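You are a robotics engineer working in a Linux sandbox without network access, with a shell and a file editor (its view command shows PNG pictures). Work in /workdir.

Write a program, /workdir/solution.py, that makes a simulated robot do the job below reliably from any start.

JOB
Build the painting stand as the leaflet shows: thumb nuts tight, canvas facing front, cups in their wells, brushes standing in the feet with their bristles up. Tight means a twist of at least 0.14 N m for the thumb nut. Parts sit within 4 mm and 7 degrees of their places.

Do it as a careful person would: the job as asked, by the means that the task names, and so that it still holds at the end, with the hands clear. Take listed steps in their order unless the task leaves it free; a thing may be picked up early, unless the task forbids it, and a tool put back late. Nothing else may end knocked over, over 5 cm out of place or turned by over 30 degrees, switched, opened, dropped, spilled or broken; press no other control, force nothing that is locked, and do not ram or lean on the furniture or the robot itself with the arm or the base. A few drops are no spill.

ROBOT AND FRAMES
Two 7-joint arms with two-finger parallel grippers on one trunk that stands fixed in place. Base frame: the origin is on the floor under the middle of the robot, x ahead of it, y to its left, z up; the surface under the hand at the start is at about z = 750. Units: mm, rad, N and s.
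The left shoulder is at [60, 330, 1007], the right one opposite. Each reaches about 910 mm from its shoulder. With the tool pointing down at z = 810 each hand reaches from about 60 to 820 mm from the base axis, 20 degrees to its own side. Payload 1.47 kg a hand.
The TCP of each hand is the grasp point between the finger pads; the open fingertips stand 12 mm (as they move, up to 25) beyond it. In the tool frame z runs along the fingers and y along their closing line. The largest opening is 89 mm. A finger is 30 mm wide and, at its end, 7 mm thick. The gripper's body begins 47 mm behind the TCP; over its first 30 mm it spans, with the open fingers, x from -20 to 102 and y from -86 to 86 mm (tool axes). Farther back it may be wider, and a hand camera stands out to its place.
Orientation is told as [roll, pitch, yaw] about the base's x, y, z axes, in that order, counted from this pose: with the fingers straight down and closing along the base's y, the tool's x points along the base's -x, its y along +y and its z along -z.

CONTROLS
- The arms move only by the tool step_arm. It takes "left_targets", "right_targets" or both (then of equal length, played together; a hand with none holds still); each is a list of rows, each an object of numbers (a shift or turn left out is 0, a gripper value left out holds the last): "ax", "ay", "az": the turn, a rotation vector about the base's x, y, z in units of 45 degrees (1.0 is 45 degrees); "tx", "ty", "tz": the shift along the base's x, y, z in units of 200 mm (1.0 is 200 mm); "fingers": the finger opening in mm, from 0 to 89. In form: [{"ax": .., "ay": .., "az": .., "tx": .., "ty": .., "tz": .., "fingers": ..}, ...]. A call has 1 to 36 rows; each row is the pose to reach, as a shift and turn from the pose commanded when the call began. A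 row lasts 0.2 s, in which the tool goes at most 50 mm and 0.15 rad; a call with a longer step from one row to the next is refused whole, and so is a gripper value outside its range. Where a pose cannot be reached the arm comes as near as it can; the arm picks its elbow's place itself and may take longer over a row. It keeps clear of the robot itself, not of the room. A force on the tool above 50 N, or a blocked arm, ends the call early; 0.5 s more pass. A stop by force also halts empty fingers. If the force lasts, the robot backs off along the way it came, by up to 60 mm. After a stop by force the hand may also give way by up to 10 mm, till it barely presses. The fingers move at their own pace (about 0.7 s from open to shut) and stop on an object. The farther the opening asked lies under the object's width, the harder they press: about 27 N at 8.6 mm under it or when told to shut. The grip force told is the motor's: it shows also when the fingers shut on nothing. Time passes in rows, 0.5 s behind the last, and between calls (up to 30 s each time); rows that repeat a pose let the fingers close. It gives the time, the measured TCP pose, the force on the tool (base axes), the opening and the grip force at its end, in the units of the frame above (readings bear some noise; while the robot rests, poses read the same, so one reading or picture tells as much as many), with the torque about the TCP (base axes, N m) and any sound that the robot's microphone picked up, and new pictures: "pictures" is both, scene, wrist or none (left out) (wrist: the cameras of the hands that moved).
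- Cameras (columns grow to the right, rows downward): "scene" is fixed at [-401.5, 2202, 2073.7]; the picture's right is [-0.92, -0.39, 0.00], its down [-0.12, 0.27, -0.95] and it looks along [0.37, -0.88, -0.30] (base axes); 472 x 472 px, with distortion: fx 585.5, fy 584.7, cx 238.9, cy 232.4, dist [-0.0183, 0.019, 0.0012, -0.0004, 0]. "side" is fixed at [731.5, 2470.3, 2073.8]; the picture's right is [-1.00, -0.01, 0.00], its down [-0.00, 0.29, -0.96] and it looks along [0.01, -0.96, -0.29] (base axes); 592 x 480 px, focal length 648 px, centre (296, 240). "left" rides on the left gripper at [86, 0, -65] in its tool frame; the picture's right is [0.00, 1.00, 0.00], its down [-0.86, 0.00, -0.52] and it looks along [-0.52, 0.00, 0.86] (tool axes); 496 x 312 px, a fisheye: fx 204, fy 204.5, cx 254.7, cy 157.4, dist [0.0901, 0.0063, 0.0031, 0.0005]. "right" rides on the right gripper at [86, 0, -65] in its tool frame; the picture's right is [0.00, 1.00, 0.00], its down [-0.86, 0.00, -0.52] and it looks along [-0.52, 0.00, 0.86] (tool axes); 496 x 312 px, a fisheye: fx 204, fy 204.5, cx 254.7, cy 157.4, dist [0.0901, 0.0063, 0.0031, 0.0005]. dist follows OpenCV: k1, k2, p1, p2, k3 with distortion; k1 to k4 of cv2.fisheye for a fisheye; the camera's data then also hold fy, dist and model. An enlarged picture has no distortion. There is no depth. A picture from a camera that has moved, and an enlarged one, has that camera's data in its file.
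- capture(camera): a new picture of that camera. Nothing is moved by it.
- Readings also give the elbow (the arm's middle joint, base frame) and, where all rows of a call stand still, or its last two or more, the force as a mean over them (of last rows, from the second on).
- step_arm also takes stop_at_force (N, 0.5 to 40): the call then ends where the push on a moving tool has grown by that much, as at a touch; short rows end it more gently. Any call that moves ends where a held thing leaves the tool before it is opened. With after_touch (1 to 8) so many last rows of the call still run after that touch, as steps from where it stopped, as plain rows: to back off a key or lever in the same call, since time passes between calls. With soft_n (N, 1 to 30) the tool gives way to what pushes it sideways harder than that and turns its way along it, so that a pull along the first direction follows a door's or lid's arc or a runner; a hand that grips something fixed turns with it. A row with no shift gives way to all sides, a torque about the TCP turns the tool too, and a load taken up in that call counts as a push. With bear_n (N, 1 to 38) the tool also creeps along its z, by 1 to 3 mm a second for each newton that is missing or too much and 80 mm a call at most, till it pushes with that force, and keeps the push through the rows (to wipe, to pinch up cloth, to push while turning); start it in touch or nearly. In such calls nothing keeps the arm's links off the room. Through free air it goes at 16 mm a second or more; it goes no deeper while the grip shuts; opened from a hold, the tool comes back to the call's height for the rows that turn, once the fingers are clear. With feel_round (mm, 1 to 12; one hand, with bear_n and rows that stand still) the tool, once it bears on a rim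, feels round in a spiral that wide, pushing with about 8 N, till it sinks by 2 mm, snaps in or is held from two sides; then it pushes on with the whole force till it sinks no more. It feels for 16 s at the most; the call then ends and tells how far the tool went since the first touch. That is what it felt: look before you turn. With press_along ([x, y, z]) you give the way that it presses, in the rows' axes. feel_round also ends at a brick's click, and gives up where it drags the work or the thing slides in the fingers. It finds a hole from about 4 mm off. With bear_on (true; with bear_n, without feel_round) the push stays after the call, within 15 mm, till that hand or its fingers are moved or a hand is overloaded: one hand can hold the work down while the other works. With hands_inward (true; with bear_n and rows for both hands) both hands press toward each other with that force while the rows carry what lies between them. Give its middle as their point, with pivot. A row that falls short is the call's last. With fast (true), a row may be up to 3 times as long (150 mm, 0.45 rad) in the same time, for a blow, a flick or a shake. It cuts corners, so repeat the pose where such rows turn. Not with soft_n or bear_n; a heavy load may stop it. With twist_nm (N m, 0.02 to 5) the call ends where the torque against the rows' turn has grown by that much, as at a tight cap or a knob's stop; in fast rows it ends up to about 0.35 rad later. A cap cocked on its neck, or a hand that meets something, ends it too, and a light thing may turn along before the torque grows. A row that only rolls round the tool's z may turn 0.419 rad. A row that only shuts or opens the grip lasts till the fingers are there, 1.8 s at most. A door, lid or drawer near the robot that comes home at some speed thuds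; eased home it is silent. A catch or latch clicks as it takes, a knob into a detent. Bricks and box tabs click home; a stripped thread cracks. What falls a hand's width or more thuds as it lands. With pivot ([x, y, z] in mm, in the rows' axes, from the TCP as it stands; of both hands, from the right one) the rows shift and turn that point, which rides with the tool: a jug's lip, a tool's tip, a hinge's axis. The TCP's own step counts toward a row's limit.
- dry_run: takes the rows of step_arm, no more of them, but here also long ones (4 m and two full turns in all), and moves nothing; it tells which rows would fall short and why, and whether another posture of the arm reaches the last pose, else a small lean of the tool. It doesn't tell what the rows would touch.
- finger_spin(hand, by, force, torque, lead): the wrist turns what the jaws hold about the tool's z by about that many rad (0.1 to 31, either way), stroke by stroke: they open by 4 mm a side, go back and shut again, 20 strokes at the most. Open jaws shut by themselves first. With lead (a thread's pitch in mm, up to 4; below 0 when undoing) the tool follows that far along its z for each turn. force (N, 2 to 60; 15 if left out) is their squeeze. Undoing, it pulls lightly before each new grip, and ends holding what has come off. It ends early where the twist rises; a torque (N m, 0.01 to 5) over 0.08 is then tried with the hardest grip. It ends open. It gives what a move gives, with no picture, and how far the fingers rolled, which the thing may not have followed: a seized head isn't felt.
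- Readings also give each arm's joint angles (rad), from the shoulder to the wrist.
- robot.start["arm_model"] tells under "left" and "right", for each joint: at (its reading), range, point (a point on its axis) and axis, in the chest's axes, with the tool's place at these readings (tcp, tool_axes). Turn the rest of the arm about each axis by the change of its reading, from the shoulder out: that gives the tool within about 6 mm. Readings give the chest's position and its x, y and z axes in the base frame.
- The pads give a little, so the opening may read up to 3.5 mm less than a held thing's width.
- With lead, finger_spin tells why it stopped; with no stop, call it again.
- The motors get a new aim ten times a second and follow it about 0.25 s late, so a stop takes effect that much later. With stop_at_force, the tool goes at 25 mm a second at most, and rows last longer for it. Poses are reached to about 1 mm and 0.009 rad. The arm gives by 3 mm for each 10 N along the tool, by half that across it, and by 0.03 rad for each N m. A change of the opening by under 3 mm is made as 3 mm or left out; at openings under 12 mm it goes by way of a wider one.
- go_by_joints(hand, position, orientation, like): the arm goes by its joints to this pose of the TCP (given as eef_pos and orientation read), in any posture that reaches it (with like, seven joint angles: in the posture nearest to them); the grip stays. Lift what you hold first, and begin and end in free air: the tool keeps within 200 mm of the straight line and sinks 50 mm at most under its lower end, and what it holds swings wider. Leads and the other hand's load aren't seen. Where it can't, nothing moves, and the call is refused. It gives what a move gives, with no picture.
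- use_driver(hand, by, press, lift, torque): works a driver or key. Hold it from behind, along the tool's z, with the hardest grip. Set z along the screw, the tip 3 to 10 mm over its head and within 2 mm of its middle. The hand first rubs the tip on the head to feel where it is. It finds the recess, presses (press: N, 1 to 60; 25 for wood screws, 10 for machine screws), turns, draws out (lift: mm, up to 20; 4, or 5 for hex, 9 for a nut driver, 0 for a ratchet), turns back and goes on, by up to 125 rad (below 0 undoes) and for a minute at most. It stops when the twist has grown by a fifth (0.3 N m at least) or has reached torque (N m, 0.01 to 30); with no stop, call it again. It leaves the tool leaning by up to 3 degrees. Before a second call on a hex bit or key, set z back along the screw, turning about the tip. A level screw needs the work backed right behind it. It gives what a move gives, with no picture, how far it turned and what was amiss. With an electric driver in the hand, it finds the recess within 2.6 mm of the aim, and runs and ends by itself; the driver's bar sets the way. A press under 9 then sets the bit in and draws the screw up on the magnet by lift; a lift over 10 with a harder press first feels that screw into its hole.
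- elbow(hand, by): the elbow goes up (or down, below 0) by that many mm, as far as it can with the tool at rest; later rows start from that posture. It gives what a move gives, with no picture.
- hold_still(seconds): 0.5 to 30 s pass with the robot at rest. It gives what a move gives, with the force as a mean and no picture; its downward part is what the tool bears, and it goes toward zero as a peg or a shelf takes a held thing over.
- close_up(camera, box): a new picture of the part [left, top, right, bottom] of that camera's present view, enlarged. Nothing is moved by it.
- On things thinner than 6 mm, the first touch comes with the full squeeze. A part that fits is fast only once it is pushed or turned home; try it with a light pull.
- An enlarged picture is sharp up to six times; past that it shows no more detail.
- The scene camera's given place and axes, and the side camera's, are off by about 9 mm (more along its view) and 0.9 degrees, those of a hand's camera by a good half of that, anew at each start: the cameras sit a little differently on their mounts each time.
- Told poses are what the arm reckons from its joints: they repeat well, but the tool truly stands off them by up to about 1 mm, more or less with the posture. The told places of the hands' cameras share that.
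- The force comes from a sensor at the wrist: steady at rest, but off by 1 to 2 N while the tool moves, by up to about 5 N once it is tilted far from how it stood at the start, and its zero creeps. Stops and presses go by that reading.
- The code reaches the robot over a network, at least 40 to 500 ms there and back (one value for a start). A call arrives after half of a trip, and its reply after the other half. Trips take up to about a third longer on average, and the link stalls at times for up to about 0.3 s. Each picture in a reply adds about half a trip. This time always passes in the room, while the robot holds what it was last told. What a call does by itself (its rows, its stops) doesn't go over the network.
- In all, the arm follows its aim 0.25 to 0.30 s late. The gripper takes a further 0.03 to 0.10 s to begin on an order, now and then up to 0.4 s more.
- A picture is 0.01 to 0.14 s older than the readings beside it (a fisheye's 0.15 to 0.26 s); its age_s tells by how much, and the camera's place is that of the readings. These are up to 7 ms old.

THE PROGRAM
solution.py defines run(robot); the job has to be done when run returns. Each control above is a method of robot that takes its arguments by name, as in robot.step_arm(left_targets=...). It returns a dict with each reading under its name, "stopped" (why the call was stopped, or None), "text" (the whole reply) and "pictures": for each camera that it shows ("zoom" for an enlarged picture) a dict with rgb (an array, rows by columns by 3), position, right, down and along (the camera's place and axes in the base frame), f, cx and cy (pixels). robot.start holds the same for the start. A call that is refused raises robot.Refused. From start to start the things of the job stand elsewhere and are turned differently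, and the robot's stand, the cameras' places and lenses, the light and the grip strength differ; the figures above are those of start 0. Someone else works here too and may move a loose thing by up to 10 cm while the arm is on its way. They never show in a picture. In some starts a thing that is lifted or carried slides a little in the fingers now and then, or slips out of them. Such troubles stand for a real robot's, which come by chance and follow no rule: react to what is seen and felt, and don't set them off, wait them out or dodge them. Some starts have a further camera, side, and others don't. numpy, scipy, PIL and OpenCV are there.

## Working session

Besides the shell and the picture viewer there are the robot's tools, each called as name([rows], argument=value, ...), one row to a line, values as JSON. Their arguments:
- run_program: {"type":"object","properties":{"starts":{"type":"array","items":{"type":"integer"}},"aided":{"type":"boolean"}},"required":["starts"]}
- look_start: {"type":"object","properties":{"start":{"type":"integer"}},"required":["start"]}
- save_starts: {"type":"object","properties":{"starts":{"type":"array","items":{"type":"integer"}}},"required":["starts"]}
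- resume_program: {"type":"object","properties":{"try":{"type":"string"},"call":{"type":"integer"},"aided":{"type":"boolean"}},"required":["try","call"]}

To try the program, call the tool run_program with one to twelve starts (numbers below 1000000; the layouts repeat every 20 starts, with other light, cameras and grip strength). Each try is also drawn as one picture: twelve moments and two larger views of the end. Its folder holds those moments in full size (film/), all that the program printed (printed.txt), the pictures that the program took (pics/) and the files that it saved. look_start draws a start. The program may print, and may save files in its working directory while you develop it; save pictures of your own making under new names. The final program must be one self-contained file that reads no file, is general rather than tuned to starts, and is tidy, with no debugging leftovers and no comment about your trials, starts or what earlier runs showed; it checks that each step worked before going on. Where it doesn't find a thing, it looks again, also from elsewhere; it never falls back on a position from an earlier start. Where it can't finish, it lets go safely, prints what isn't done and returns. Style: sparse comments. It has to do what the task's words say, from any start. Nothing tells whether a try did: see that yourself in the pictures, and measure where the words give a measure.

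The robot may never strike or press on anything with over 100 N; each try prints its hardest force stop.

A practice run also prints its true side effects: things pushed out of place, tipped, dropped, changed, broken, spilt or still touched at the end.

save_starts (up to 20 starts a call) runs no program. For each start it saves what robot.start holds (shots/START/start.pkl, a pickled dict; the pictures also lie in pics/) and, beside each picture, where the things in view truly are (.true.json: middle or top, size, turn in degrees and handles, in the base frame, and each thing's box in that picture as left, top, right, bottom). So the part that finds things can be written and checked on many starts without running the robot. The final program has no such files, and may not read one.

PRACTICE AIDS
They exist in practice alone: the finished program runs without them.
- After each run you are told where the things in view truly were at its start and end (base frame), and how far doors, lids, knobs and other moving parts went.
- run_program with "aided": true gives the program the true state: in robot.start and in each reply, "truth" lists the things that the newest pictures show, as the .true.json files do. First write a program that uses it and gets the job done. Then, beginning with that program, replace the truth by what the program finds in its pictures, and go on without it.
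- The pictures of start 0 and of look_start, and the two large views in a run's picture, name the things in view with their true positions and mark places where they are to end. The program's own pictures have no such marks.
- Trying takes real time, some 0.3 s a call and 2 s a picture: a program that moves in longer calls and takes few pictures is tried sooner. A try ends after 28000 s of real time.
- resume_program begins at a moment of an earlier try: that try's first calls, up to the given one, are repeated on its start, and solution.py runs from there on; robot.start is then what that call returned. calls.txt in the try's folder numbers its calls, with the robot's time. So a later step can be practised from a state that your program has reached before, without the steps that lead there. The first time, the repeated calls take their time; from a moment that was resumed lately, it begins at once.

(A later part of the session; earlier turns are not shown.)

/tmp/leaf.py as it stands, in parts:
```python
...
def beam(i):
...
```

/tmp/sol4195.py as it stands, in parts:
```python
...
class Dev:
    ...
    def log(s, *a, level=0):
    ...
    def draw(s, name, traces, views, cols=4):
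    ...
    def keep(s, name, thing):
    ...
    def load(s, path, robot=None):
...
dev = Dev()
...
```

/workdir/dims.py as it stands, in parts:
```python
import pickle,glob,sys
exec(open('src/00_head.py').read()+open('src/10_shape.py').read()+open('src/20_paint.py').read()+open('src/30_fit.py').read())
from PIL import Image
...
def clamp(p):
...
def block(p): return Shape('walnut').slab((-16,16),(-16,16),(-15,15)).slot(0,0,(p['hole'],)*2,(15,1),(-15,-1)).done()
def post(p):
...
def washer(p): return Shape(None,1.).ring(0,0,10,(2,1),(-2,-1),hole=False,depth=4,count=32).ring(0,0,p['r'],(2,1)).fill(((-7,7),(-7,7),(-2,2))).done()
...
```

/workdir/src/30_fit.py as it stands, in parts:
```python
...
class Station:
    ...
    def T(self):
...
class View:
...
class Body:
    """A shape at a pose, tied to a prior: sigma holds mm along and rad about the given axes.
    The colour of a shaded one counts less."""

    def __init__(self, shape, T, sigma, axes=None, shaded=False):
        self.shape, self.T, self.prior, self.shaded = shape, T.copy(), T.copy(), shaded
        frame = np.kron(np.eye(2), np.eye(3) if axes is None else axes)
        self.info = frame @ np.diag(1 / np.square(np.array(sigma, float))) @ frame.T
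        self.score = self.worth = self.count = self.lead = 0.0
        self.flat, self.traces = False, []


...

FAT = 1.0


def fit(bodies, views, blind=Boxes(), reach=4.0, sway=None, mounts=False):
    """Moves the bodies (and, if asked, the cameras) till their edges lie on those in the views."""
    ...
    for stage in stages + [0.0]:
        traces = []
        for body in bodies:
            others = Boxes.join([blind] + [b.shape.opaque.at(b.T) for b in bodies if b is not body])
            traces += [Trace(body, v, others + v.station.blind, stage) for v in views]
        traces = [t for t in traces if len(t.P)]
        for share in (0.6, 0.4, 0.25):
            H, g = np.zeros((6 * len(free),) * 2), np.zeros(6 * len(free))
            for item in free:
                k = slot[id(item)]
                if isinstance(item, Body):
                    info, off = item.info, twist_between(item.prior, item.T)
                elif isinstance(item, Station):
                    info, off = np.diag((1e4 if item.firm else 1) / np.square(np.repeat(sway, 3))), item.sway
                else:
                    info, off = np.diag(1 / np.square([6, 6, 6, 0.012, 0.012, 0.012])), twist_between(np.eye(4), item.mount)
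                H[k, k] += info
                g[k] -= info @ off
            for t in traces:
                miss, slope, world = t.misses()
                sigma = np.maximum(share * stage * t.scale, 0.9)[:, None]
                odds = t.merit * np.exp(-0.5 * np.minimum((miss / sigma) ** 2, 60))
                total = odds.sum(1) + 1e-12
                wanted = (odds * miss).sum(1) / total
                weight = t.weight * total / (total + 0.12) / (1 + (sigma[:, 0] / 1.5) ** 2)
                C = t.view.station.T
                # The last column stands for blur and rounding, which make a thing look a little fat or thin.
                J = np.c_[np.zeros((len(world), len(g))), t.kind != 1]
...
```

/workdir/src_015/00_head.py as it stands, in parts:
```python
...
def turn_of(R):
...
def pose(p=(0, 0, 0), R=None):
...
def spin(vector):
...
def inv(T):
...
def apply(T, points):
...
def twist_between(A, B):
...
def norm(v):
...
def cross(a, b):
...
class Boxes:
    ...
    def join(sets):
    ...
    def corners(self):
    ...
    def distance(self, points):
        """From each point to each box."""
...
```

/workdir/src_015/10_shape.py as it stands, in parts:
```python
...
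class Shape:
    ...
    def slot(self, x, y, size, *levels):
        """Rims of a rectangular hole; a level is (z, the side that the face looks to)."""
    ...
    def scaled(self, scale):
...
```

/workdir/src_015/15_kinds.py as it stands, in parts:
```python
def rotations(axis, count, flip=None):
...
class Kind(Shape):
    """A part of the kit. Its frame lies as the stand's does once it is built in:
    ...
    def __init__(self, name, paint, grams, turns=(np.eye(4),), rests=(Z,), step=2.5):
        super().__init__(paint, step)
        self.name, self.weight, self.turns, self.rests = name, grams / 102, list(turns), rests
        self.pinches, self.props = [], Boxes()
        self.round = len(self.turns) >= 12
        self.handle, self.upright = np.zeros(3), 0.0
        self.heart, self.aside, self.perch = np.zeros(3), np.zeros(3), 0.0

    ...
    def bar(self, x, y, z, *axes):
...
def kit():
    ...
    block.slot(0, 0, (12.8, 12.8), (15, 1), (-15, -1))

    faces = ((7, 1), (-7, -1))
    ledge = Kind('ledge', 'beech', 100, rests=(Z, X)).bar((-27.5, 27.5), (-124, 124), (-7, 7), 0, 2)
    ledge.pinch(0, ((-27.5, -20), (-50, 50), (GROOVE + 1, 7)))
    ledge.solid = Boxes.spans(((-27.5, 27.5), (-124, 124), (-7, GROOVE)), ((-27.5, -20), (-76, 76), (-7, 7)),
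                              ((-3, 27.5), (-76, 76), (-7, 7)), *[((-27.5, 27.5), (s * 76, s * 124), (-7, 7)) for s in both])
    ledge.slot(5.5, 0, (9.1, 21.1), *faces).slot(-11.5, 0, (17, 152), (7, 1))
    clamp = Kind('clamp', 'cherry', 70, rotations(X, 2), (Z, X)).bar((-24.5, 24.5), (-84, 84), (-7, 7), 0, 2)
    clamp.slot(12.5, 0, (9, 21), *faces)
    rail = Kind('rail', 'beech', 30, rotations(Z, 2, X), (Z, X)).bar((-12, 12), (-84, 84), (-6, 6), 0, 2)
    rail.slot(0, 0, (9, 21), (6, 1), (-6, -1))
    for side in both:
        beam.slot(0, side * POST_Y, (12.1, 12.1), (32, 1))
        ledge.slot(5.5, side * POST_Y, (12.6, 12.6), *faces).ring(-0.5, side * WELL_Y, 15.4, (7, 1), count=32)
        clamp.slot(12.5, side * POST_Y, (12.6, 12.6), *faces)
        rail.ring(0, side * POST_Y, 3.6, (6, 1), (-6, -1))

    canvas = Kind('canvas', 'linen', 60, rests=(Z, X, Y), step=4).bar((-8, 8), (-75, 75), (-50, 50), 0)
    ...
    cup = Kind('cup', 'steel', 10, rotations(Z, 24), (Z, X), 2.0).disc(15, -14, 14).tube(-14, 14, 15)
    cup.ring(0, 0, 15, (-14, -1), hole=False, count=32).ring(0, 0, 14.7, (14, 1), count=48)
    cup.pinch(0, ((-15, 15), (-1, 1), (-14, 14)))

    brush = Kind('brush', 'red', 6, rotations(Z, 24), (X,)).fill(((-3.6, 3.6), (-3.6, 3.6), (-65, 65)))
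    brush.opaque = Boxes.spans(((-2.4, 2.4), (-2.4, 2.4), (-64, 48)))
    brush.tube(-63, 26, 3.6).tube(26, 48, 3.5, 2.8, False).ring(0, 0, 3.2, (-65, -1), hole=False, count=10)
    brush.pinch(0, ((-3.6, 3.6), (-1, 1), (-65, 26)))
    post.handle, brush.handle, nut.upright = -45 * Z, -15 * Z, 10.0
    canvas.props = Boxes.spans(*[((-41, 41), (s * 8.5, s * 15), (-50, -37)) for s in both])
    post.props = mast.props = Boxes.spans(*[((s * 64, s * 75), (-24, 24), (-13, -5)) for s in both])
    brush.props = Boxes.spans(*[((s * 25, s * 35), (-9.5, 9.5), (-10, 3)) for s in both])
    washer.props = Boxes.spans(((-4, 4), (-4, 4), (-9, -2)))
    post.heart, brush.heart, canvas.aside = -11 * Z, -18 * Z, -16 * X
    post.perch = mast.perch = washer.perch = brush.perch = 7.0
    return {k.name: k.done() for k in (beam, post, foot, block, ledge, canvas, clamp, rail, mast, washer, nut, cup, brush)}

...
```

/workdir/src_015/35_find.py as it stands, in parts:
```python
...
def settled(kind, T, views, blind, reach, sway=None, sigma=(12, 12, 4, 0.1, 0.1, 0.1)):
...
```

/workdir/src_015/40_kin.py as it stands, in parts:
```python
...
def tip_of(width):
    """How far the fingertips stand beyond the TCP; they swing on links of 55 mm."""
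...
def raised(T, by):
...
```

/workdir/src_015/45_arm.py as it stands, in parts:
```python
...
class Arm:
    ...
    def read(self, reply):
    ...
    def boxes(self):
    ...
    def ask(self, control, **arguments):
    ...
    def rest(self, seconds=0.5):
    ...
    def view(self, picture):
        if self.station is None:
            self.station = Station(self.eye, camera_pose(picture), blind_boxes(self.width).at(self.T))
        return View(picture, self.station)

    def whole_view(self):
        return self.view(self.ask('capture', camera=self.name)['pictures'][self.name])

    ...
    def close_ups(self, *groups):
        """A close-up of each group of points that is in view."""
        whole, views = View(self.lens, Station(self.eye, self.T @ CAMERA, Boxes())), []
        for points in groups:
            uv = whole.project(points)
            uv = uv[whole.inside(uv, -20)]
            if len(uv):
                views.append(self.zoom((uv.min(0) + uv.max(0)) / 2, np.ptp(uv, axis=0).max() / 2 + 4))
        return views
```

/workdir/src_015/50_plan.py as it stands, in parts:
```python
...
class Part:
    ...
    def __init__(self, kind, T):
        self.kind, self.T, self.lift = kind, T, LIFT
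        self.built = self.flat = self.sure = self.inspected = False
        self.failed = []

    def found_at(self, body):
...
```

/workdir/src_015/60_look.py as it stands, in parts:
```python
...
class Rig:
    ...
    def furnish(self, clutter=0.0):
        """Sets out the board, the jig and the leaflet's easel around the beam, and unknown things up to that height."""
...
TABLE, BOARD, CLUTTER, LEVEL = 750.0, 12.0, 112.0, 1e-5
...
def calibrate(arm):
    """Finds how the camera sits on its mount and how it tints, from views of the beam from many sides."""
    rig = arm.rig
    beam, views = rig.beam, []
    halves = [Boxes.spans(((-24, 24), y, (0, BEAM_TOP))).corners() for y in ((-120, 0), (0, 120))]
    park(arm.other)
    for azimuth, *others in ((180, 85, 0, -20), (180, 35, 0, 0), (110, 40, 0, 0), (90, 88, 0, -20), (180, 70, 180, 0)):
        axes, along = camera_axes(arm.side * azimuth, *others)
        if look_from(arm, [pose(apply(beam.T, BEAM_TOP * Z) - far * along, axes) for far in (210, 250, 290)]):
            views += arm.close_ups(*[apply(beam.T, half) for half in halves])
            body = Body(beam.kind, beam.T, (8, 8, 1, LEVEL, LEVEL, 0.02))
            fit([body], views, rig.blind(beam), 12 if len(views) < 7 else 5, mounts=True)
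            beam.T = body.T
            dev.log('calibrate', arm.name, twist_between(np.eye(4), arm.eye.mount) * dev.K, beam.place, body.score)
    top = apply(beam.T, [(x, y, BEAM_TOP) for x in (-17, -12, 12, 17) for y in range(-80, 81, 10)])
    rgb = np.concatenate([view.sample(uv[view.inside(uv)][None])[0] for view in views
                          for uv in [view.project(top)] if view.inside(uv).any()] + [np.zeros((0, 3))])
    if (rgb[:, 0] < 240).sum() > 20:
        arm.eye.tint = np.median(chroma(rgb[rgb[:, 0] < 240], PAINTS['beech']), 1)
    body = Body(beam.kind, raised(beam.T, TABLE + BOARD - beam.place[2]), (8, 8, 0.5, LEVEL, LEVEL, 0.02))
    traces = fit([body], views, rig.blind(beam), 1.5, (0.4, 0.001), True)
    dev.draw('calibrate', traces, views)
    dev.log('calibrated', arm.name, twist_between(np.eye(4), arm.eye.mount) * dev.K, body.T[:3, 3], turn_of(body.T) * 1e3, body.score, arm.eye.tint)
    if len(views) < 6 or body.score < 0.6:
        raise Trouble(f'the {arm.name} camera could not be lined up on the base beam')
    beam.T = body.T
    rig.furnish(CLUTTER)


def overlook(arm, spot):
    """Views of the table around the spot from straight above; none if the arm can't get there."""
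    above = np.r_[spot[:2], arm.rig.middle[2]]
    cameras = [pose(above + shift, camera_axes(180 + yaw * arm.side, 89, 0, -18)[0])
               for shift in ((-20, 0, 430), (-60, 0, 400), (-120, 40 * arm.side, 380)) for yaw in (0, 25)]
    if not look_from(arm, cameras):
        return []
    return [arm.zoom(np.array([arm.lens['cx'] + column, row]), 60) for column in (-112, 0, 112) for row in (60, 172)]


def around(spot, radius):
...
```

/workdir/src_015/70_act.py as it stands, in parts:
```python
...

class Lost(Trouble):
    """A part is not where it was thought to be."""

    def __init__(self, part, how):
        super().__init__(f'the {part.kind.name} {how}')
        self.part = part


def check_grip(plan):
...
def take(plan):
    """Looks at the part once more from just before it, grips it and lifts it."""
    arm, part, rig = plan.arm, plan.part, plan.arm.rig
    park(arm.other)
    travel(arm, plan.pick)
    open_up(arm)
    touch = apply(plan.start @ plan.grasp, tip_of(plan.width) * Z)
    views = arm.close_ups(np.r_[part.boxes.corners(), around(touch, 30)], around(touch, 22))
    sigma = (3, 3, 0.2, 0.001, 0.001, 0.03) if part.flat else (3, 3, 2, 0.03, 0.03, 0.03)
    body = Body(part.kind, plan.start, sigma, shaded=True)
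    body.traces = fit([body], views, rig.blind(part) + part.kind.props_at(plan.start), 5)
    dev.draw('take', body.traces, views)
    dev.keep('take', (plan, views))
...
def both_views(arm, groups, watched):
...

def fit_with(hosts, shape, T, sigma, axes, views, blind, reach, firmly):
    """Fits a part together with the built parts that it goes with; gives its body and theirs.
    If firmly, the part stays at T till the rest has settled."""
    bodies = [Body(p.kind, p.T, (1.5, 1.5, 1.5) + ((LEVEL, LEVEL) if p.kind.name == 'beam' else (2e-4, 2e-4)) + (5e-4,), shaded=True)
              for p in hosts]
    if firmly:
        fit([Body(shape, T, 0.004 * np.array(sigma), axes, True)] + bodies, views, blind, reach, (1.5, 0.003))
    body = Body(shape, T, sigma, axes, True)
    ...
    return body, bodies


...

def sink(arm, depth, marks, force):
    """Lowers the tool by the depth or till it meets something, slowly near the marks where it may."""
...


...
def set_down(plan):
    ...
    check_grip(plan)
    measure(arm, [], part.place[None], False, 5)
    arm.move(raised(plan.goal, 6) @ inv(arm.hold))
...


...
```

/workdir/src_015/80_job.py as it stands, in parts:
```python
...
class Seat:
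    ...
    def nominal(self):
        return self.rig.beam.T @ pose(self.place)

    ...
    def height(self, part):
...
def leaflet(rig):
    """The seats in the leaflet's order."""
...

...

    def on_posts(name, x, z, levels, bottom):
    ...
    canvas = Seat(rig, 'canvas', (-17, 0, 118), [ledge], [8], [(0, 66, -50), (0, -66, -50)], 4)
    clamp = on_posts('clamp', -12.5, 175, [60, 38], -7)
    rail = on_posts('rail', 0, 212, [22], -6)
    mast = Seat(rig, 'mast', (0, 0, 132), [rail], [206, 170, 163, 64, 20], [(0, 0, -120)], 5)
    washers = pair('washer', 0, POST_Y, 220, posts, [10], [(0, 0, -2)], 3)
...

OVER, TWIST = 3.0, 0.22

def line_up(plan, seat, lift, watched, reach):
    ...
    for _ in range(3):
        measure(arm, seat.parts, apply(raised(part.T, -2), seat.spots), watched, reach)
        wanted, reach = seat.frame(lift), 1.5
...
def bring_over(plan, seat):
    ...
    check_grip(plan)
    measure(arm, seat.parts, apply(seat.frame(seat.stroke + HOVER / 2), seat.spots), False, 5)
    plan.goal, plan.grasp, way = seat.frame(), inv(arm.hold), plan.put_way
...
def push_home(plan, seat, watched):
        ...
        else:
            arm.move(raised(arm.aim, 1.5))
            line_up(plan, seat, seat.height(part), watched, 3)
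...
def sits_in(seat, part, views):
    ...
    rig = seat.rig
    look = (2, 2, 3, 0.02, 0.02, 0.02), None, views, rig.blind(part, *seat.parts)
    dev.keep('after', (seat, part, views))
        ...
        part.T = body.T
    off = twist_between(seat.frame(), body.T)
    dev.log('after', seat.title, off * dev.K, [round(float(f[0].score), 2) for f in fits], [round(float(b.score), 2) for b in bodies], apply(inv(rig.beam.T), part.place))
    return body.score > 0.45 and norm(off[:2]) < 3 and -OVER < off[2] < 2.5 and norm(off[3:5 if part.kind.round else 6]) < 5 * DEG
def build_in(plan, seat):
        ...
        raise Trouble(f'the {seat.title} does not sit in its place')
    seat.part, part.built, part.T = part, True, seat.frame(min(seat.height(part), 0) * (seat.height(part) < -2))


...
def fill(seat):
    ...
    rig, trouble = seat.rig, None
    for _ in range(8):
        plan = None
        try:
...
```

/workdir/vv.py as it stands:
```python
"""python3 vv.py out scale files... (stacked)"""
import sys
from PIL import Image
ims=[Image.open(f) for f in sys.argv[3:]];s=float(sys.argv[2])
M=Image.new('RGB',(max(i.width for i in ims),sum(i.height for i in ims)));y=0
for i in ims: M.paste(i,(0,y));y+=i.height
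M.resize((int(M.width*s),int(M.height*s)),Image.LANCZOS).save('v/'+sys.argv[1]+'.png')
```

```bash
cd /workdir && sed -n '128,145p;158,172p' runs/015_start3/log.txt | cut -c1-260; python3 vv.py a 0.75 runs/015_start3/d0394_measure.jpg runs/015_start3/d0484_measure.jpg
```

```text
[368 471s c87] ===== ledge
[368 471s c88] plan ledge left direct cost 4.64 tip [-24.  -9.   4.] w 7.50 pick z [-0. -0. -1.] put z [ 0.  0. -1.] x [-0. -1. -0.]
[374 479s c88] take ledge [ 0.7  -0.53 -0.49  0.15 -0.78  2.84] 0.97
[377 483s c88] down None [ 0.15  0.17 -0.24 -0.15  0.77 -2.75] [-0.2  0.3 -0.1]
[378 484s c88] gripped 7.10 [-0.8  0.4  0.1] [-0.22 -0.07 -0.04]
[379 486s c88] lifted None 7.10 [-0.6  0.1 -1.2] [-0.02 -0.06 -0.02]
[384 490s c89] measure [0.98] ledge [-0.3  0.2 -0.4 -0.5  2.1  0.9] 0.98 post [0. 0. 0. 0. 0. 0.] 0.00 post [0. 0. 0. 0. 0. 0.] 0.00 
[388 498s c90] watched True [ 605.2  -41.2 1061.7] [-0.3   0.71 -0.63]
[394 498s c90] measure [0.97] ledge [-0.2  0.1  0.2  0.7  0.4  0.9] 0.97 post [-1.8  0.1 -1.9  0.  -0.  -0.1] 0.91 post [-1.7  0.1 -2.5 -0.   0.  -0.1] 0.80 [ 1.5  0.3 -1.9  0.4  3.3  4.7]
[394 498s c90] off [-1.52 -0.15 -2.32 -2.08 -0.16 -2.  ] [-2.38 -5.8  -4.26]
[401 500s c91] measure [0.95] ledge [ 0.2 -0.2  0.   0.5  1.4 -1.9] 0.95 post [-0.9  0.2 -0.6  0.  -0.  -0.1] 0.91 post [-1.  -0.4 -0.7  0.  -0.  -0. ] 0.83 [ 0.9 -0.9 -2.3  0.4  3.2  2.3]
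[401 500s c91] off [-1.55  0.26 -0.22 -0.84  0.26 -0.37] [1.17 3.8  5.38]
[408 502s c91] measure [0.96] ledge [-0.   0.4 -0.  -0.3  0.9  1.1] 0.96 post [-0.2  0.5 -0.1 -0.   0.  -0.1] 0.90 post [-0.2  0.5 -0.  -0.  -0.  -0. ] 0.84 [ 1.  -0.3 -2.1 -0.5  3.3  2.9]
[408 502s c91] off [ 0.31 -0.25  0.07 -0.27 -0.25 -0.13] [ 1.46  2.88 -4.39]
[410 510s c91] descent True left 126.46 [-0.6 -0.1 -1.6] [ 0.   -0.06 -0.01]
[411 514s c91] wiggled 83.12 [-0.3  0.4 -1.2]
[413 521s c91] descent True left 0.31 [ 0.8 -1.1  0.5] [ 0.07 -0.04  0.01]
[420 525s c92] after ledge [ 0.67 -0.64  0.4   1.76  1.19  3.4 ] [0.96] [0.84, 0.66] [-4.79 -0.63 69.4 ]
[456 568s c95] ===== clamp
[456 568s c96] plan clamp right direct cost 1.32 tip [ 0. -0. -3.] w 49.00 pick z [ 0. -0. -1.] put z [ 0.  0. -1.] x [0. 1. 0.]
[464 580s c97] take clamp [ 0.15 -0.8  -0.18  1.04  0.19  0.4 ] 0.97
[467 584s c97] down None [ 0.24 -0.4  -0.6  -3.04  1.82 -0.78] [ 0.1 -0.2 -0.3]
[468 585s c97] gripped 49.30 [ 0.  -0.5  0.1] [0.1  0.03 0.  ]
[469 586s c97] lifted None 49.30 [ 0.  -0.4 -1. ] [0.05 0.02 0.  ]
[474 590s c97] measure [0.98] clamp [ 0.  -0.   0.3  2.4 -1.9 -1.7] 0.98 post [0. 0. 0. 0. 0. 0.] 0.00 post [0. 0. 0. 0. 0. 0.] 0.00 
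[478 598s c98] watched True [ 389.    72.3 1068.1] [ 0.69  0.   -0.72]
[484 598s c98] measure [0.93] clamp [-0.6  0.  -0.2  2.1 -0.   2. ] 0.93 post [ 2.2  2.2 -0.6 -0.  -0.  -0. ] 0.73 post [ 1.9  0.2 -2.9 -0.   0.  -0. ] 0.75 [-1.9 -0.5 -0.1  8.2 -2.8  3.2]
[484 598s c98] off [ 2.63  1.09 -2.04  2.27  1.09 -1.57] [-3.56 -3.28 -2.7 ]
[491 600s c99] measure [0.95] clamp [-0.  -0.1 -0.4 -1.   0.5 -2. ] 0.95 post [ 1.4  0.8 -0.5 -0.  -0.  -0. ] 0.78 post [ 1.4 -0.1 -0.5 -0.   0.   0. ] 0.75 [-2.  -0.1 -0.2  8.2 -3.6  3.2]
[491 600s c99] off [ 1.93  0.18 -0.6   1.59  0.18 -1.19] [ 4.47  1.21 -2.55]
[498 602s c99] measure [0.95] clamp [ 0.1 -0.1  0.2  0.7  0.4  1.7] 0.95 post [ 1.2  0.  -0.6 -0.  -0.  -0. ] 0.76 post [ 0.9 -0.3 -0.6 -0.   0.   0. ] 0.74 [-1.6 -0.2 -0.5  8.8 -3.3  2.8]
[498 602s c99] off [ 1.01 -0.74 -0.79  0.36 -0.74 -1.28] [ 3.74  0.83 -4.9 ]
[501 608s c99] descent True left 62.23 [ 0.4 -0.4  0.3] [0.03 0.06 0.01]
```

View /workdir/v/a.png

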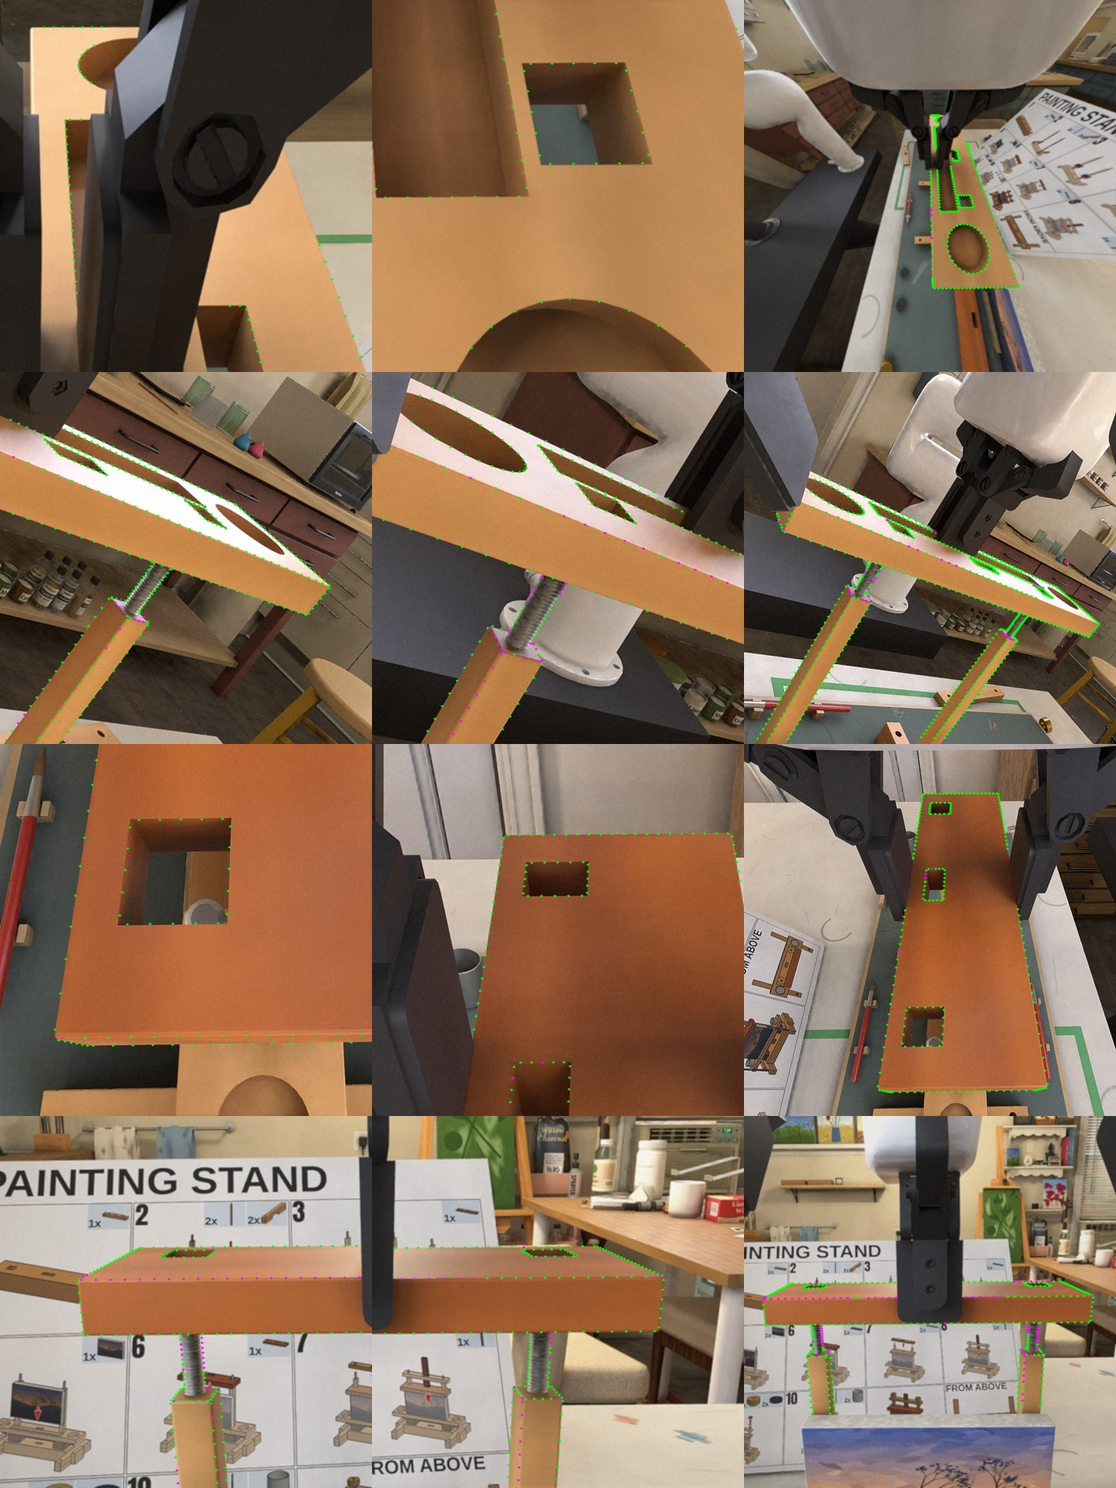

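```bash
cd /workdir && python3 - <<'E'
def sub(f,a,b):
    s=open(f).read(); assert s.count(a)==1,(f,a,s.count(a)); open(f,'w').write(s.replace(a,b))
def between(f,a,b,new):
    s=open(f).read(); i=s.index(a); j=s.index(b,i); open(f,'w').write(s[:i]+new+s[j:])
f='src/30_fit.py'
sub(f,'''    """A shape at a pose, tied to a prior: sigma holds mm along and rad about the given axes.
    The colour of a shaded one counts less."""''','''    """A shape at a pose, tied to places in the room or on other bodies: sigma holds mm along and rad about
    the given axes. The colour of a shaded one counts less."""''')
sub(f,"self.shape, self.T, self.prior, self.shaded = shape, T.copy(), T.copy(), shaded","self.shape, self.T, self.ties, self.shaded = shape, T.copy(), [(None, T.copy())], shaded")
between(f,"            for item in free:\n                k = slot[id(item)]\n                if isinstance(item, Body):\n                    info","            for t in traces:\n                miss",'''            for item in free:
                for host, info, off, lever in springs(item, sway):
                    J = np.zeros((6, len(g)))
                    J[:, slot[id(item)]] = np.eye(6)
                    if host:
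                        J[:, slot[id(host)]] = np.kron([[0, 1], [0, 0]], np.cross(np.eye(3), lever)) - np.eye(6)
                    H += J.T @ info @ J
                    g -= J.T @ info @ off
''')
sub(f,"FAT = 1.0\n\n\n",'''def springs(item, sway):
    """What keeps a body, a station or a camera in place: (body or None, stiffness, stretch, lever on that body)."""
    if isinstance(item, Station):
        yield None, np.diag((1e4 if item.firm else 1) / np.square(np.repeat(sway, 3))), item.sway, None
    elif isinstance(item, Eye):
        yield None, np.diag(1 / np.square(np.repeat((6, 0.012), 3))), twist_between(np.eye(4), item.mount), None
    else:
        for host, place in item.ties:
            frame = host.T if host else np.eye(4)
            yield host, item.info, twist_between(frame @ place, item.T), frame[:3, :3] @ place[:3, 3]


''')
sub(f,"+ FAT)","+ 1)")
f='src/15_kinds.py'
sub(f,"        self.handle, self.upright = np.zeros(3), 0.0\n","        self.handle, self.upright, self.play = np.zeros(3), 0.0, (0.3, 0.3, 0.3, 0.003, 0.003, 0.005)\n")
sub(f,"    post.handle, brush.handle",'''    beam.play, post.play = (1.2, 1.2, 1.0, 0.003, 0.003, 0.003), (0.2, 0.2, 0.3, 0.0015, 0.0015, 0.006)
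    canvas.play = brush.play = (0.8, 0.8, 0.4, 0.005, 0.015, 0.01)
    block.play = nut.play = washer.play = (0.4, 0.4, 0.4, 0.01, 0.01, 0.05)
    post.handle, brush.handle''')
sub(f,'''    clamp = Kind('clamp', 'cherry', 70, rotations(X, 2), (Z, X)).bar((-24.5, 24.5), (-84, 84), (-7, 7), 0, 2)
    clamp.slot(12.5, 0, (9, 21), *faces)
''','''    clamp = Kind('clamp', 'cherry', 70, rests=(Z, X)).bar((-24.5, 24.5), (-84, 84), (-7, 7), 0, 2)
    clamp.slot(12.5, 0, (9, 21), *faces).slot(-4.5, 0, (17, 152), (-7, -1))
''')
f='src/50_plan.py'
sub(f,"        self.failed = []\n","        self.failed, self.home, self.hosts = [], None, []\n")
f='src/45_arm.py'
sub(f,'''        whole, views = View(''','''        if self.station is None:
            self.rest()
        whole, views = View(''')
sub(f,'''        return self.view(self.ask('capture\'''','''        self.rest()
        return self.view(self.ask('capture\'''')
f='src/60_look.py'
sub(f,"        return []\n    return [arm.zoom","        return []\n    arm.rest()\n    return [arm.zoom")
sub(f,"    beam.T = body.T\n    rig.furnish(CLUTTER)\n","    beam.T = beam.home = body.T\n    rig.furnish(CLUTTER)\n")
f='src/70_act.py'
between(f,"def fit_with(","def sink(",'''def fit_with(rig, spots, shape, T, sigma, axes, views, blind, reach, firmly):
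    """Fits a part together with the built parts near the spots, each of which is tied to those that it sits on.
    If firmly, the part stays at T till the rest has settled. Gives its body, and theirs by part."""
    parts = [p for p in rig.parts if p.built and p.boxes.distance(spots).min() < 70]
    for part in parts:
        parts += [host for host in part.hosts if host not in parts]
    stand = {p: Body(p.kind, p.T, p.kind.play, shaded=True) for p in parts}
    for part, body in stand.items():
        body.ties = [(stand[host], inv(host.home) @ part.home) for host in part.hosts] or [(None, part.home)]
    blind = rig.blind(*blind, *parts)
    if firmly:
        fit([Body(shape, T, 0.004 * np.array(sigma), axes, True), *stand.values()], views, blind, reach, SWAY)
    body = Body(shape, T, sigma, axes, True)
    body.traces = fit([body, *stand.values()], views, blind, 1.3 if firmly else reach, SWAY)
    body.worth += 0.02 * firmly * body.count
    return body, stand


def shift_stand(rig, stand):
    """Takes these built parts to be where they were seen, and the others to sit as they should."""
    for part in sorted((p for p in rig.parts if p.built), key=lambda p: bool(p.hosts)):
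        move = rig.beam.T @ inv(rig.beam.home) if part.hosts else np.eye(4)
        part.T = stand[part].T if part in stand else move @ part.home


def measure(arm, spots, watched, reach):
    """Finds how the held part sits in the fingers and where the stand is near the spots; tells whether it saw the part."""
    rig, part = arm.rig, arm.load
    groups = [around(spot, 22) for spot in spots] + [np.r_[part.boxes.corners(), around(spots.mean(0), 60)]]
    views = both_views(arm, groups, watched)
    dev.keep('measure', (arm, spots, views, reach))
    shape = part.kind.scaled((arm.width / 16, 1, 1)) if part.kind.name == 'canvas' else part.kind
    play = (1, 0.2, 1, 0.002, 0.02, 0.002), arm.T[:3, :3]
    fits = [fit_with(rig, spots, shape, part.T, *play, views, [part], reach, True)]
    if fits[0][0].score < 0.88:
        fits.append(fit_with(rig, spots, shape, part.T, *play, views, [part], max(reach, 4), False))
    if max(held.score for held, _ in fits) < 0.72:
        pads = arm.T @ pose((tip_of(arm.width) - 10) * Z)
        slides = [pose((x, 0, z)) for x in (0, -7, 7) for z in (0, -7, 7)] + [spin(t * Y) for t in (-0.4, -0.2, -0.08, 0.08, 0.2, 0.4)]
        rivals = [Body(shape, pads @ slide @ inv(pads) @ part.T, *play, True) for slide in slides]
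        for rival in rivals:
            fit([rival], views, rig.blind(part), 6)
        fits.append(fit_with(rig, spots, shape, max(rivals, key=lambda b: b.worth).T, *play, views, [part], 3, False))
        fits[-1][0].worth -= 0.04 * fits[-1][0].count
    held, stand = max(fits, key=lambda f: f[0].worth)
    dev.draw('measure', held.traces, views, len(groups))
    dev.log('measure', [round(float(f[0].score), 2) for f in fits], *[f'{p.kind.name} {(twist_between(p.T, b.T) * dev.K).round(1)} {b.score:.2f}' for p, b in [(part, held), *stand.items()]], (views[-1].station.sway * dev.K).round(1) if watched else '')
    shift_stand(rig, stand)
    if held.score > 0.4:
        part.T, arm.hold = held.T, inv(arm.T) @ held.T
    return held.score > 0.4


''')
sub(f,"class Lost(Trouble):","SWAY = 1.5, 0.005\n\n\nclass Lost(Trouble):")
sub(f,"measure(arm, [], part.place[None], False, 5)","measure(arm, part.place[None], False, 5)")
f='src/80_job.py'
sub(f,"return self.rig.beam.T @ pose(self.place)","return self.rig.beam.home @ pose(self.place)")
sub(f,"measure(arm, seat.parts, apply(raised","measure(arm, apply(raised")
sub(f,"measure(arm, seat.parts, apply(seat.frame(","measure(arm, apply(seat.frame(")
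sub(f,"on_posts('clamp', -12.5, 175, [60, 38], -7)","on_posts('clamp', -12.5, 170, [65, 43, 5], -7)")
sub(f,"[206, 170, 163, 64, 20]","[206, 165, 64, 20]")
between(f,"    look = (2, 2, 3","    off = twist_between(seat.frame(), body.T)",'''    spots, look = apply(seat.frame(), seat.spots), ((2, 2, 3, 0.02, 0.02, 0.02), None, views, [part])
    dev.keep('after', (seat, part, views))
    fits = [fit_with(rig, spots, part.kind, seat.frame(), *look, 3, True)]
    if fits[0][0].score < 0.85:
        fits += [fit_with(rig, spots, part.kind, T, *look, 6, False) for T in (seat.frame(), part.T)]
    body, stand = max(fits, key=lambda f: f[0].worth)
    dev.draw('after', body.traces, views)
    if body.score > 0.45:
        shift_stand(rig, stand)
        part.T = body.T
''')
sub(f,"for b in bodies], apply","for b in stand.values()], apply")
sub(f,"    seat.part, part.built, part.T = part, True, seat.frame(min(seat.height(part), 0) * (seat.height(part) < -2))\n","    seat.part, part.built, part.home, part.hosts = part, True, seat.nominal, seat.parts\n    shift_stand(seat.rig, {})\n")
E
grep -n "\.prior" src/*.py
cat > t_grp.py <<'E'
exec(open('off.py').read())
d=sys.argv[1]
home=dev.load(sorted(glob.glob(d+'/k*survey.pkl'))[0])[0].beam.T
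for f in sorted(glob.glob(d+'/k*measure.pkl'))[int(sys.argv[2]):int(sys.argv[3])]:
    arm,hosts,views,reach=dev.load(f)
    part=arm.load; rig=arm.rig; rig.beam.home=home; rig.beam.hosts=[]
    seats=leaflet(rig)
    for p in rig.parts:
        if p.built and p is not rig.beam:
            s=min((s for s in seats if s.kind is p.kind),key=lambda s:norm(s.nominal[:3,3]-p.place)); s.part=p; p.home=s.nominal
    for s in seats:
        if s.part: s.part.hosts=s.parts
    seat=min((s for s in seats if s.kind is part.kind),key=lambda s:norm(s.nominal[:2,3]-part.place[:2]))
    if not hosts: continue
    shift_stand(rig,{})
    for v in views: v.station.sway=np.zeros(6)
    spots=apply(raised(part.T,-2),seat.spots)
    shape = part.kind.scaled((arm.width / 16, 1, 1)) if part.kind.name == 'canvas' else part.kind
    t0=time.process_time()
    held,stand=fit_with(rig,spots,shape,part.T,(1,.2,1,.002,.02,.002),arm.T[:3,:3],views,[part],4,True)
    shift_stand(rig,stand)
    if len(sys.argv)>4: dev.draw('t%s'%f[-16:-12],held.traces,views,3)
    print(f[-16:-12],len(views),part.kind.name,'%.2f'%held.score,(twist_between(raised(seat.nominal,seat.stroke),seat.frame(seat.stroke))*K)[[0,1,2,5]].round(1),' '.join('%s%.0f'%(p.kind.name[:2],100*b.score) for p,b in stand.items()),(turn_of(rig.beam.T@inv(home))*1e3).round(1),(views[-1].station.sway*K).round(1),'%.1fs'%(time.process_time()-t0))
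E
python3 t_grp.py runs/015_start3 0 36
```

```text
0129 3 foot 0.85 [ 0.6 -0.3 -0.7  0.7] be89 [0.6 1.  0.7] [ 0.  0.  0.  0.  0. -0.] 0.1s
0139 6 foot 0.93 [ 0.7 -1.6 -0.7  2.1] be98 [ 1.7 -1.3  2.1] [ 0.5 -2.6 -1.1  1.5 -2.4  2. ] 0.3s
0146 6 foot 0.89 [ 0.6 -1.7 -0.7  2.1] be97 [ 1.1 -1.1  2.1] [ 0.4 -2.5 -0.9  0.2 -1.9  1.5] 0.3s
0153 6 foot 0.89 [ 0.6 -1.7 -0.6  2. ] be98 [ 0.6 -1.3  2. ] [ 0.4 -2.5 -0.6  0.  -1.9  1.8] 0.3s
0179 3 foot 0.97 [-0.  -0.   0.   0.2] be84 [0.2 0.3 0.2] [ 0.  0.  0. -0.  0.  0.] 0.1s
0189 6 foot 0.95 [ 0.4  0.2  0.3 -0.8] be97 [-1.8 -1.6 -0.8] [-0.1  2.1  0.2 -3.3 -3.6 -4.4] 0.2s
0196 6 foot 0.95 [ 0.6  0.3  0.3 -1. ] be98 [-2.5 -2.2 -1. ] [ 0.   2.3 -0.1 -4.  -4.2 -4.7] 0.2s
0208 6 foot 0.95 [-0.2  0.1 -0.6 -1.9] be96 [ 6.2 -0.6 -1.9] [-0.5  0.8  1.9 10.2 -3.5 -5. ] 0.3s
0215 6 foot 0.95 [-0.1 -0.1 -0.4 -2.6] be97 [ 5.6 -2.  -2.6] [-0.6  0.8  1.9  9.3 -6.5 -6.2] 0.3s
0239 2 post 0.89 [ 1.2 -0.8 -0.6  0.5] be91 fo94 [ 1.  -2.2  0.5] [ 0.  0.  0. -0.  0. -0.] 0.1s
0243 2 post 0.91 [ 1.1 -1.  -0.6  0.1] be92 fo97 [ 1.4 -1.8  0.1] [-0.  0.  0. -0.  0.  0.] 0.1s
0254 2 post 0.88 [ 1.3 -1.  -0.6 -0.8] be74 fo96 [ 0.9 -0.6 -0.8] [-0.  0.  0.  0.  0.  0.] 0.1s
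0277 2 post 0.95 [ 1.6 -1.8 -0.9  0.8] be94 fo91 [-1.9 -0.1  0.8] [-0.  0.  0.  0.  0.  0.] 0.1s
0285 4 post 0.87 [ 1.5 -2.  -0.6 -0.4] be89 fo81 [-2.4 -0.5 -0.4] [ 0.5 -2.  -0.6 -2.3  1.6  0.3] 0.2s
0308 2 block 0.96 [ 1.2 -0.2 -0.1  3.3] po78 be0 [-2.5  0.9  0.3] [-0.  0.  0.  0.  0.  0.] 0.1s
0315 4 block 0.96 [ 0.1 -0.3  0.4 14.4] po79 be0 [-0.2 -0.6  2.7] [ 0.9  1.5  0.2 -1.6  0.2 -8.4] 0.2s
0320 4 block 0.95 [-0.  -0.3  0.7 13.6] po78 be0 [0.2 0.2 2.7] [ 0.8  1.   0.5 -1.1  1.7 -8.3] 0.2s
0345 2 block 0.91 [ 1.2  0.5  0.1 -1.1] po83 be74 [0.2 2.5 0. ] [ 0.  0.  0. -0. -0. -0.] 0.1s
0353 4 block 0.80 [ 0.8 -0.4  0.9 -1.8] po82 be71 [ 0.  -1.3  1.9] [-1.6  1.2  0.9  0.7 -2.4  1.5] 0.2s
0358 4 block 0.85 [ 0.7 -0.6  1.1  2. ] po76 be73 [-0.3 -3.6  3.5] [-1.6  1.   1.8  0.7  0.9  2.1] 0.2s
0384 3 ledge 0.97 [0. 0. 0. 0.] po0 po0 be0 [0. 0. 0.] [ 0. -0.  0.  0. -0. -0.] 0.2s
0394 6 ledge 0.97 [ 0.1  0.1 -1.1  2.1] po92 po81 be0 [ 0.7  1.9 -0.3] [ 2.5  0.2 -2.   0.3  5.   6.1] 0.4s
0401 6 ledge 0.95 [ 0.2 -0.9 -1.3  1.9] po91 po82 be0 [ 1.5  1.7 -0.4] [ 2.3 -0.9 -2.1  0.1  4.1  5. ] 0.4s
0408 6 ledge 0.96 [ 0.  -0.4 -1.2  2.3] po91 po80 be0 [1.  1.6 0. ] [ 2.1 -0.4 -2.1 -0.4  4.7  4.5] 0.4s
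0436 3 canvas 0.94 [-1.   1.4 -0.1 -0.6] be0 le98 po74 po0 bl0 bl0 [-3.3 -1.6  3.2] [ 0. -0.  0.  0.  0.  0.] 0.3s
0447 6 canvas 0.95 [-0.7  1.  -0.3  0.9] be91 le92 po83 po28 fo89 fo88 bl89 bl91 [-3.2 -7.4  0.8] [-2.1  1.1 -1.1  1.2 -8.4  1.3] 0.8s
0474 3 clamp 0.98 [0. 0. 0. 0.] po0 po0 be0 [0. 0. 0.] [-0. -0. -0.  0.  0.  0.] 0.1s
0484 6 clamp 0.94 [-1.4  3.  -0.2 -3.4] ca70 po72 po72 le92 be0 [-5.  -2.4 -2. ] [-1.9 -0.9 -0.   7.8 -2.8  4.9] 0.4s
0491 6 clamp 0.95 [-1.6  3.4 -0.2 -3.8] ca69 po75 po71 le92 be0 [-6.  -3.2 -2.4] [-2.  -0.3 -0.1  7.1 -3.7  4.1] 0.4s
0498 6 clamp 0.95 [-1.4  3.2 -0.5 -3.4] ca68 po75 po68 le88 be0 [-5.  -2.6 -1.9] [-1.6 -0.5 -0.3  7.9 -3.   4.1] 0.4s
0511 6 clamp 0.95 [-0.5  3.1 -0.3 -3.5] ca67 po77 po72 le87 be0 [-4.8 -0.8 -2.1] [-2.1 -0.2 -0.2  7.8 -2.5  3.6] 0.4s
0518 6 clamp 0.95 [-0.5  3.2  0.2 -2.4] ca69 po74 po71 le87 be0 [-5.2  0.4 -1.2] [-1.9 -0.4  0.   7.3 -3.   5. ] 0.5s
0525 6 clamp 0.95 [-0.4  3.1 -0.  -3. ] ca68 po74 po72 le93 be0 [-5.1 -0.5 -1.7] [-2.1 -0.4 -0.1  7.4 -2.9  4.7] 0.4s
0538 6 clamp 0.94 [ 0.3  1.8  0.1 -2.6] ca65 po76 po70 le93 be0 [-2.7 -0.6 -1.7] [-1.9 -0.7  0.1  7.1 -2.4  4.4] 0.5s
0545 6 clamp 0.96 [ 0.6  1.9 -0.2 -2. ] ca66 po73 po70 le93 be0 [-2.5  0.4 -1.2] [-1.6 -0.6 -0.3  7.4 -2.3  4.4] 0.4s
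0552 6 clamp 0.94 [ 1.2  1.9  0.1 -0.5] ca65 po81 po70 le92 be0 [-2.   2.1 -0.1] [-1.7 -0.4 -0.2  6.8 -4.   5. ] 0.5s
```

```bash
cd /workdir && python3 t_grp.py runs/015_start3 29 30 draw && python3 vv.py a 1.0 d0000_t0498.jpg; rm d0000_*
```

```text
0498 6 clamp 0.95 [-1.4  3.2 -0.5 -3.4] ca68 po75 po68 le88 be0 [-5.  -2.6 -1.9] [-1.6 -0.5 -0.3  7.9 -3.   4.1] 0.4s
```

View /workdir/v/a.png

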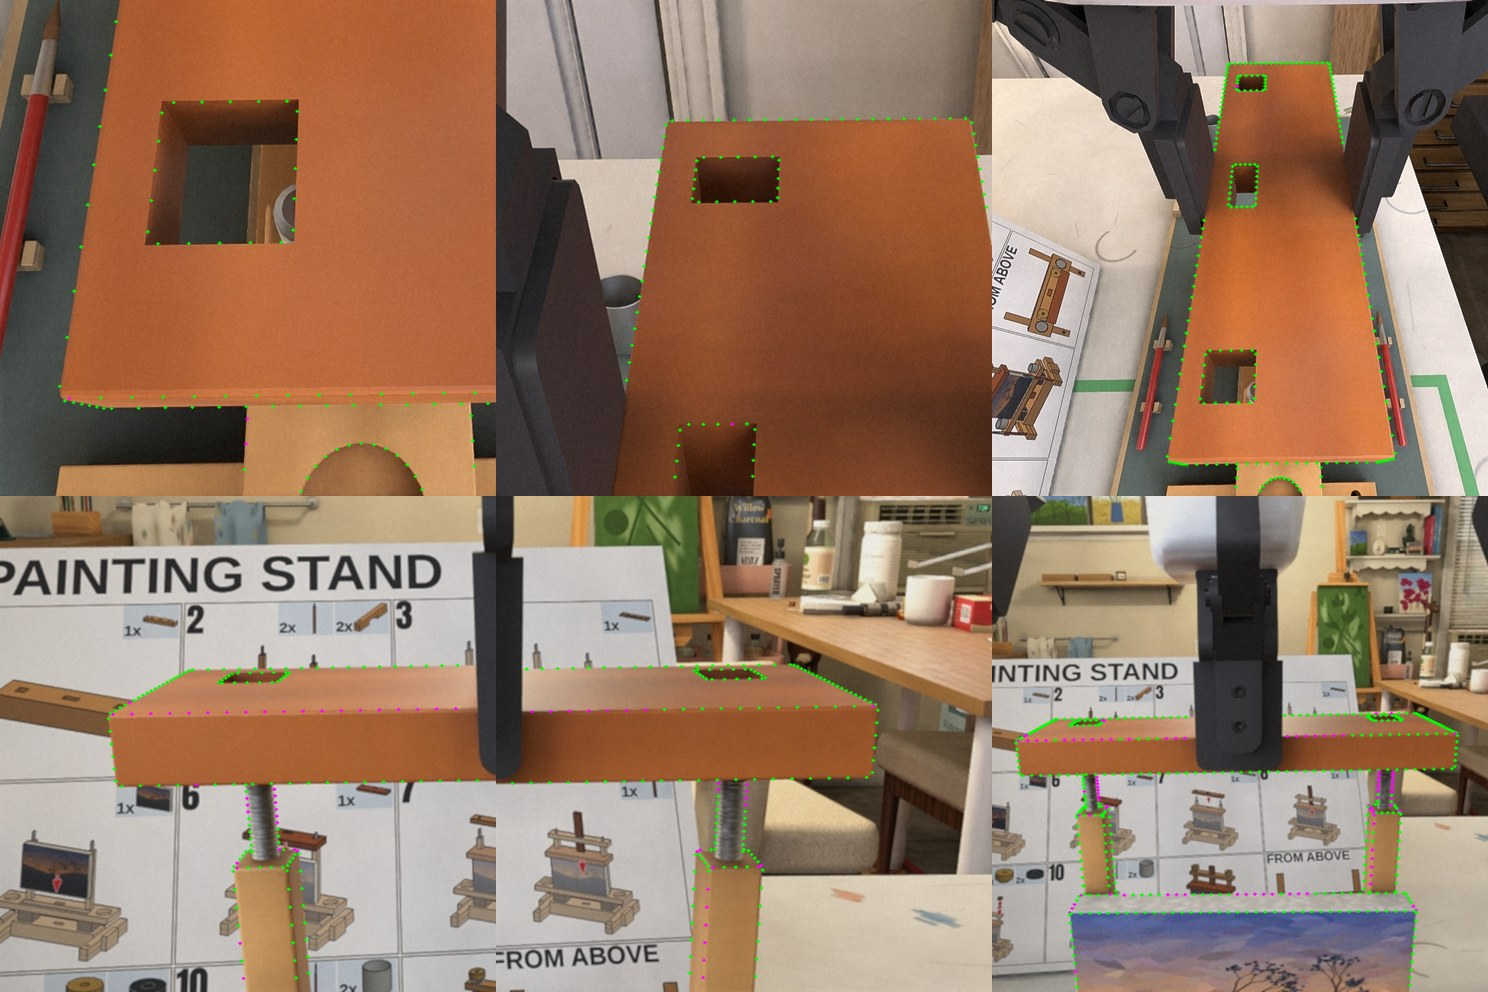

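```bash
cd /workdir && python3 - <<'E'
def sub(f,a,b):
    s=open(f).read(); assert s.count(a)==1,(f,a,s.count(a)); open(f,'w').write(s.replace(a,b))
f='src/70_act.py'
sub(f,'''    arm, part, rig = plan.arm, plan.part, plan.arm.rig
    if plan.stroke and''','''    arm, part, rig = plan.arm, plan.part, plan.arm.rig
    check_grip(plan)
    if plan.stroke and''')
f='src/80_job.py'
sub(f,"arm.move(raised(arm.aim, 1.5))","arm.move(raised(arm.aim, 2.5))")
sub(f,"OVER, TWIST = 3.0, 0.22","OVER, TWIST, ATTEMPTS = 3.0, 0.22, 8")
sub(f,"    for _ in range(8):\n        plan = None","    for _ in range(ATTEMPTS):\n        plan = None")
E
cat >> dev.py <<'E'
ATTEMPTS = 3
_fill = fill
def fill(seat):
    if None in seat.parts: return dev.log('STOPPED', 'skipped')
    try: _fill(seat)
    except Trouble as t: dev.log('STOPPED', t)
E
cat build.py; python3 build.py && python3 -c "import ast;ast.parse(open('solution.py').read())"; cat t_all.sh
```

```text
"""python3 build.py [final | extra.py]"""
import sys,glob,re
arg=sys.argv[1] if len(sys.argv)>1 else ''
s=''.join(open(f).read() for f in sorted(glob.glob('/workdir/src/*.py')))
if arg=='final':
    s=''.join(l for l in s.splitlines(True) if not re.match(r'\s*dev\.',l))
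else:
    s+='\n\n'+open('/workdir/dev.py').read()+('\n\n'+open(arg).read() if arg else '')
open(sys.argv[2] if len(sys.argv)>2 else '/workdir/solution.py','w').write(s)
(python3 t_rec.py 0 1 2 4 5 7 > /tmp/a.txt & python3 t_rec.py 9 12 13 14 18 19 > /tmp/b.txt; wait); cat /tmp/a.txt /tmp/b.txt
```

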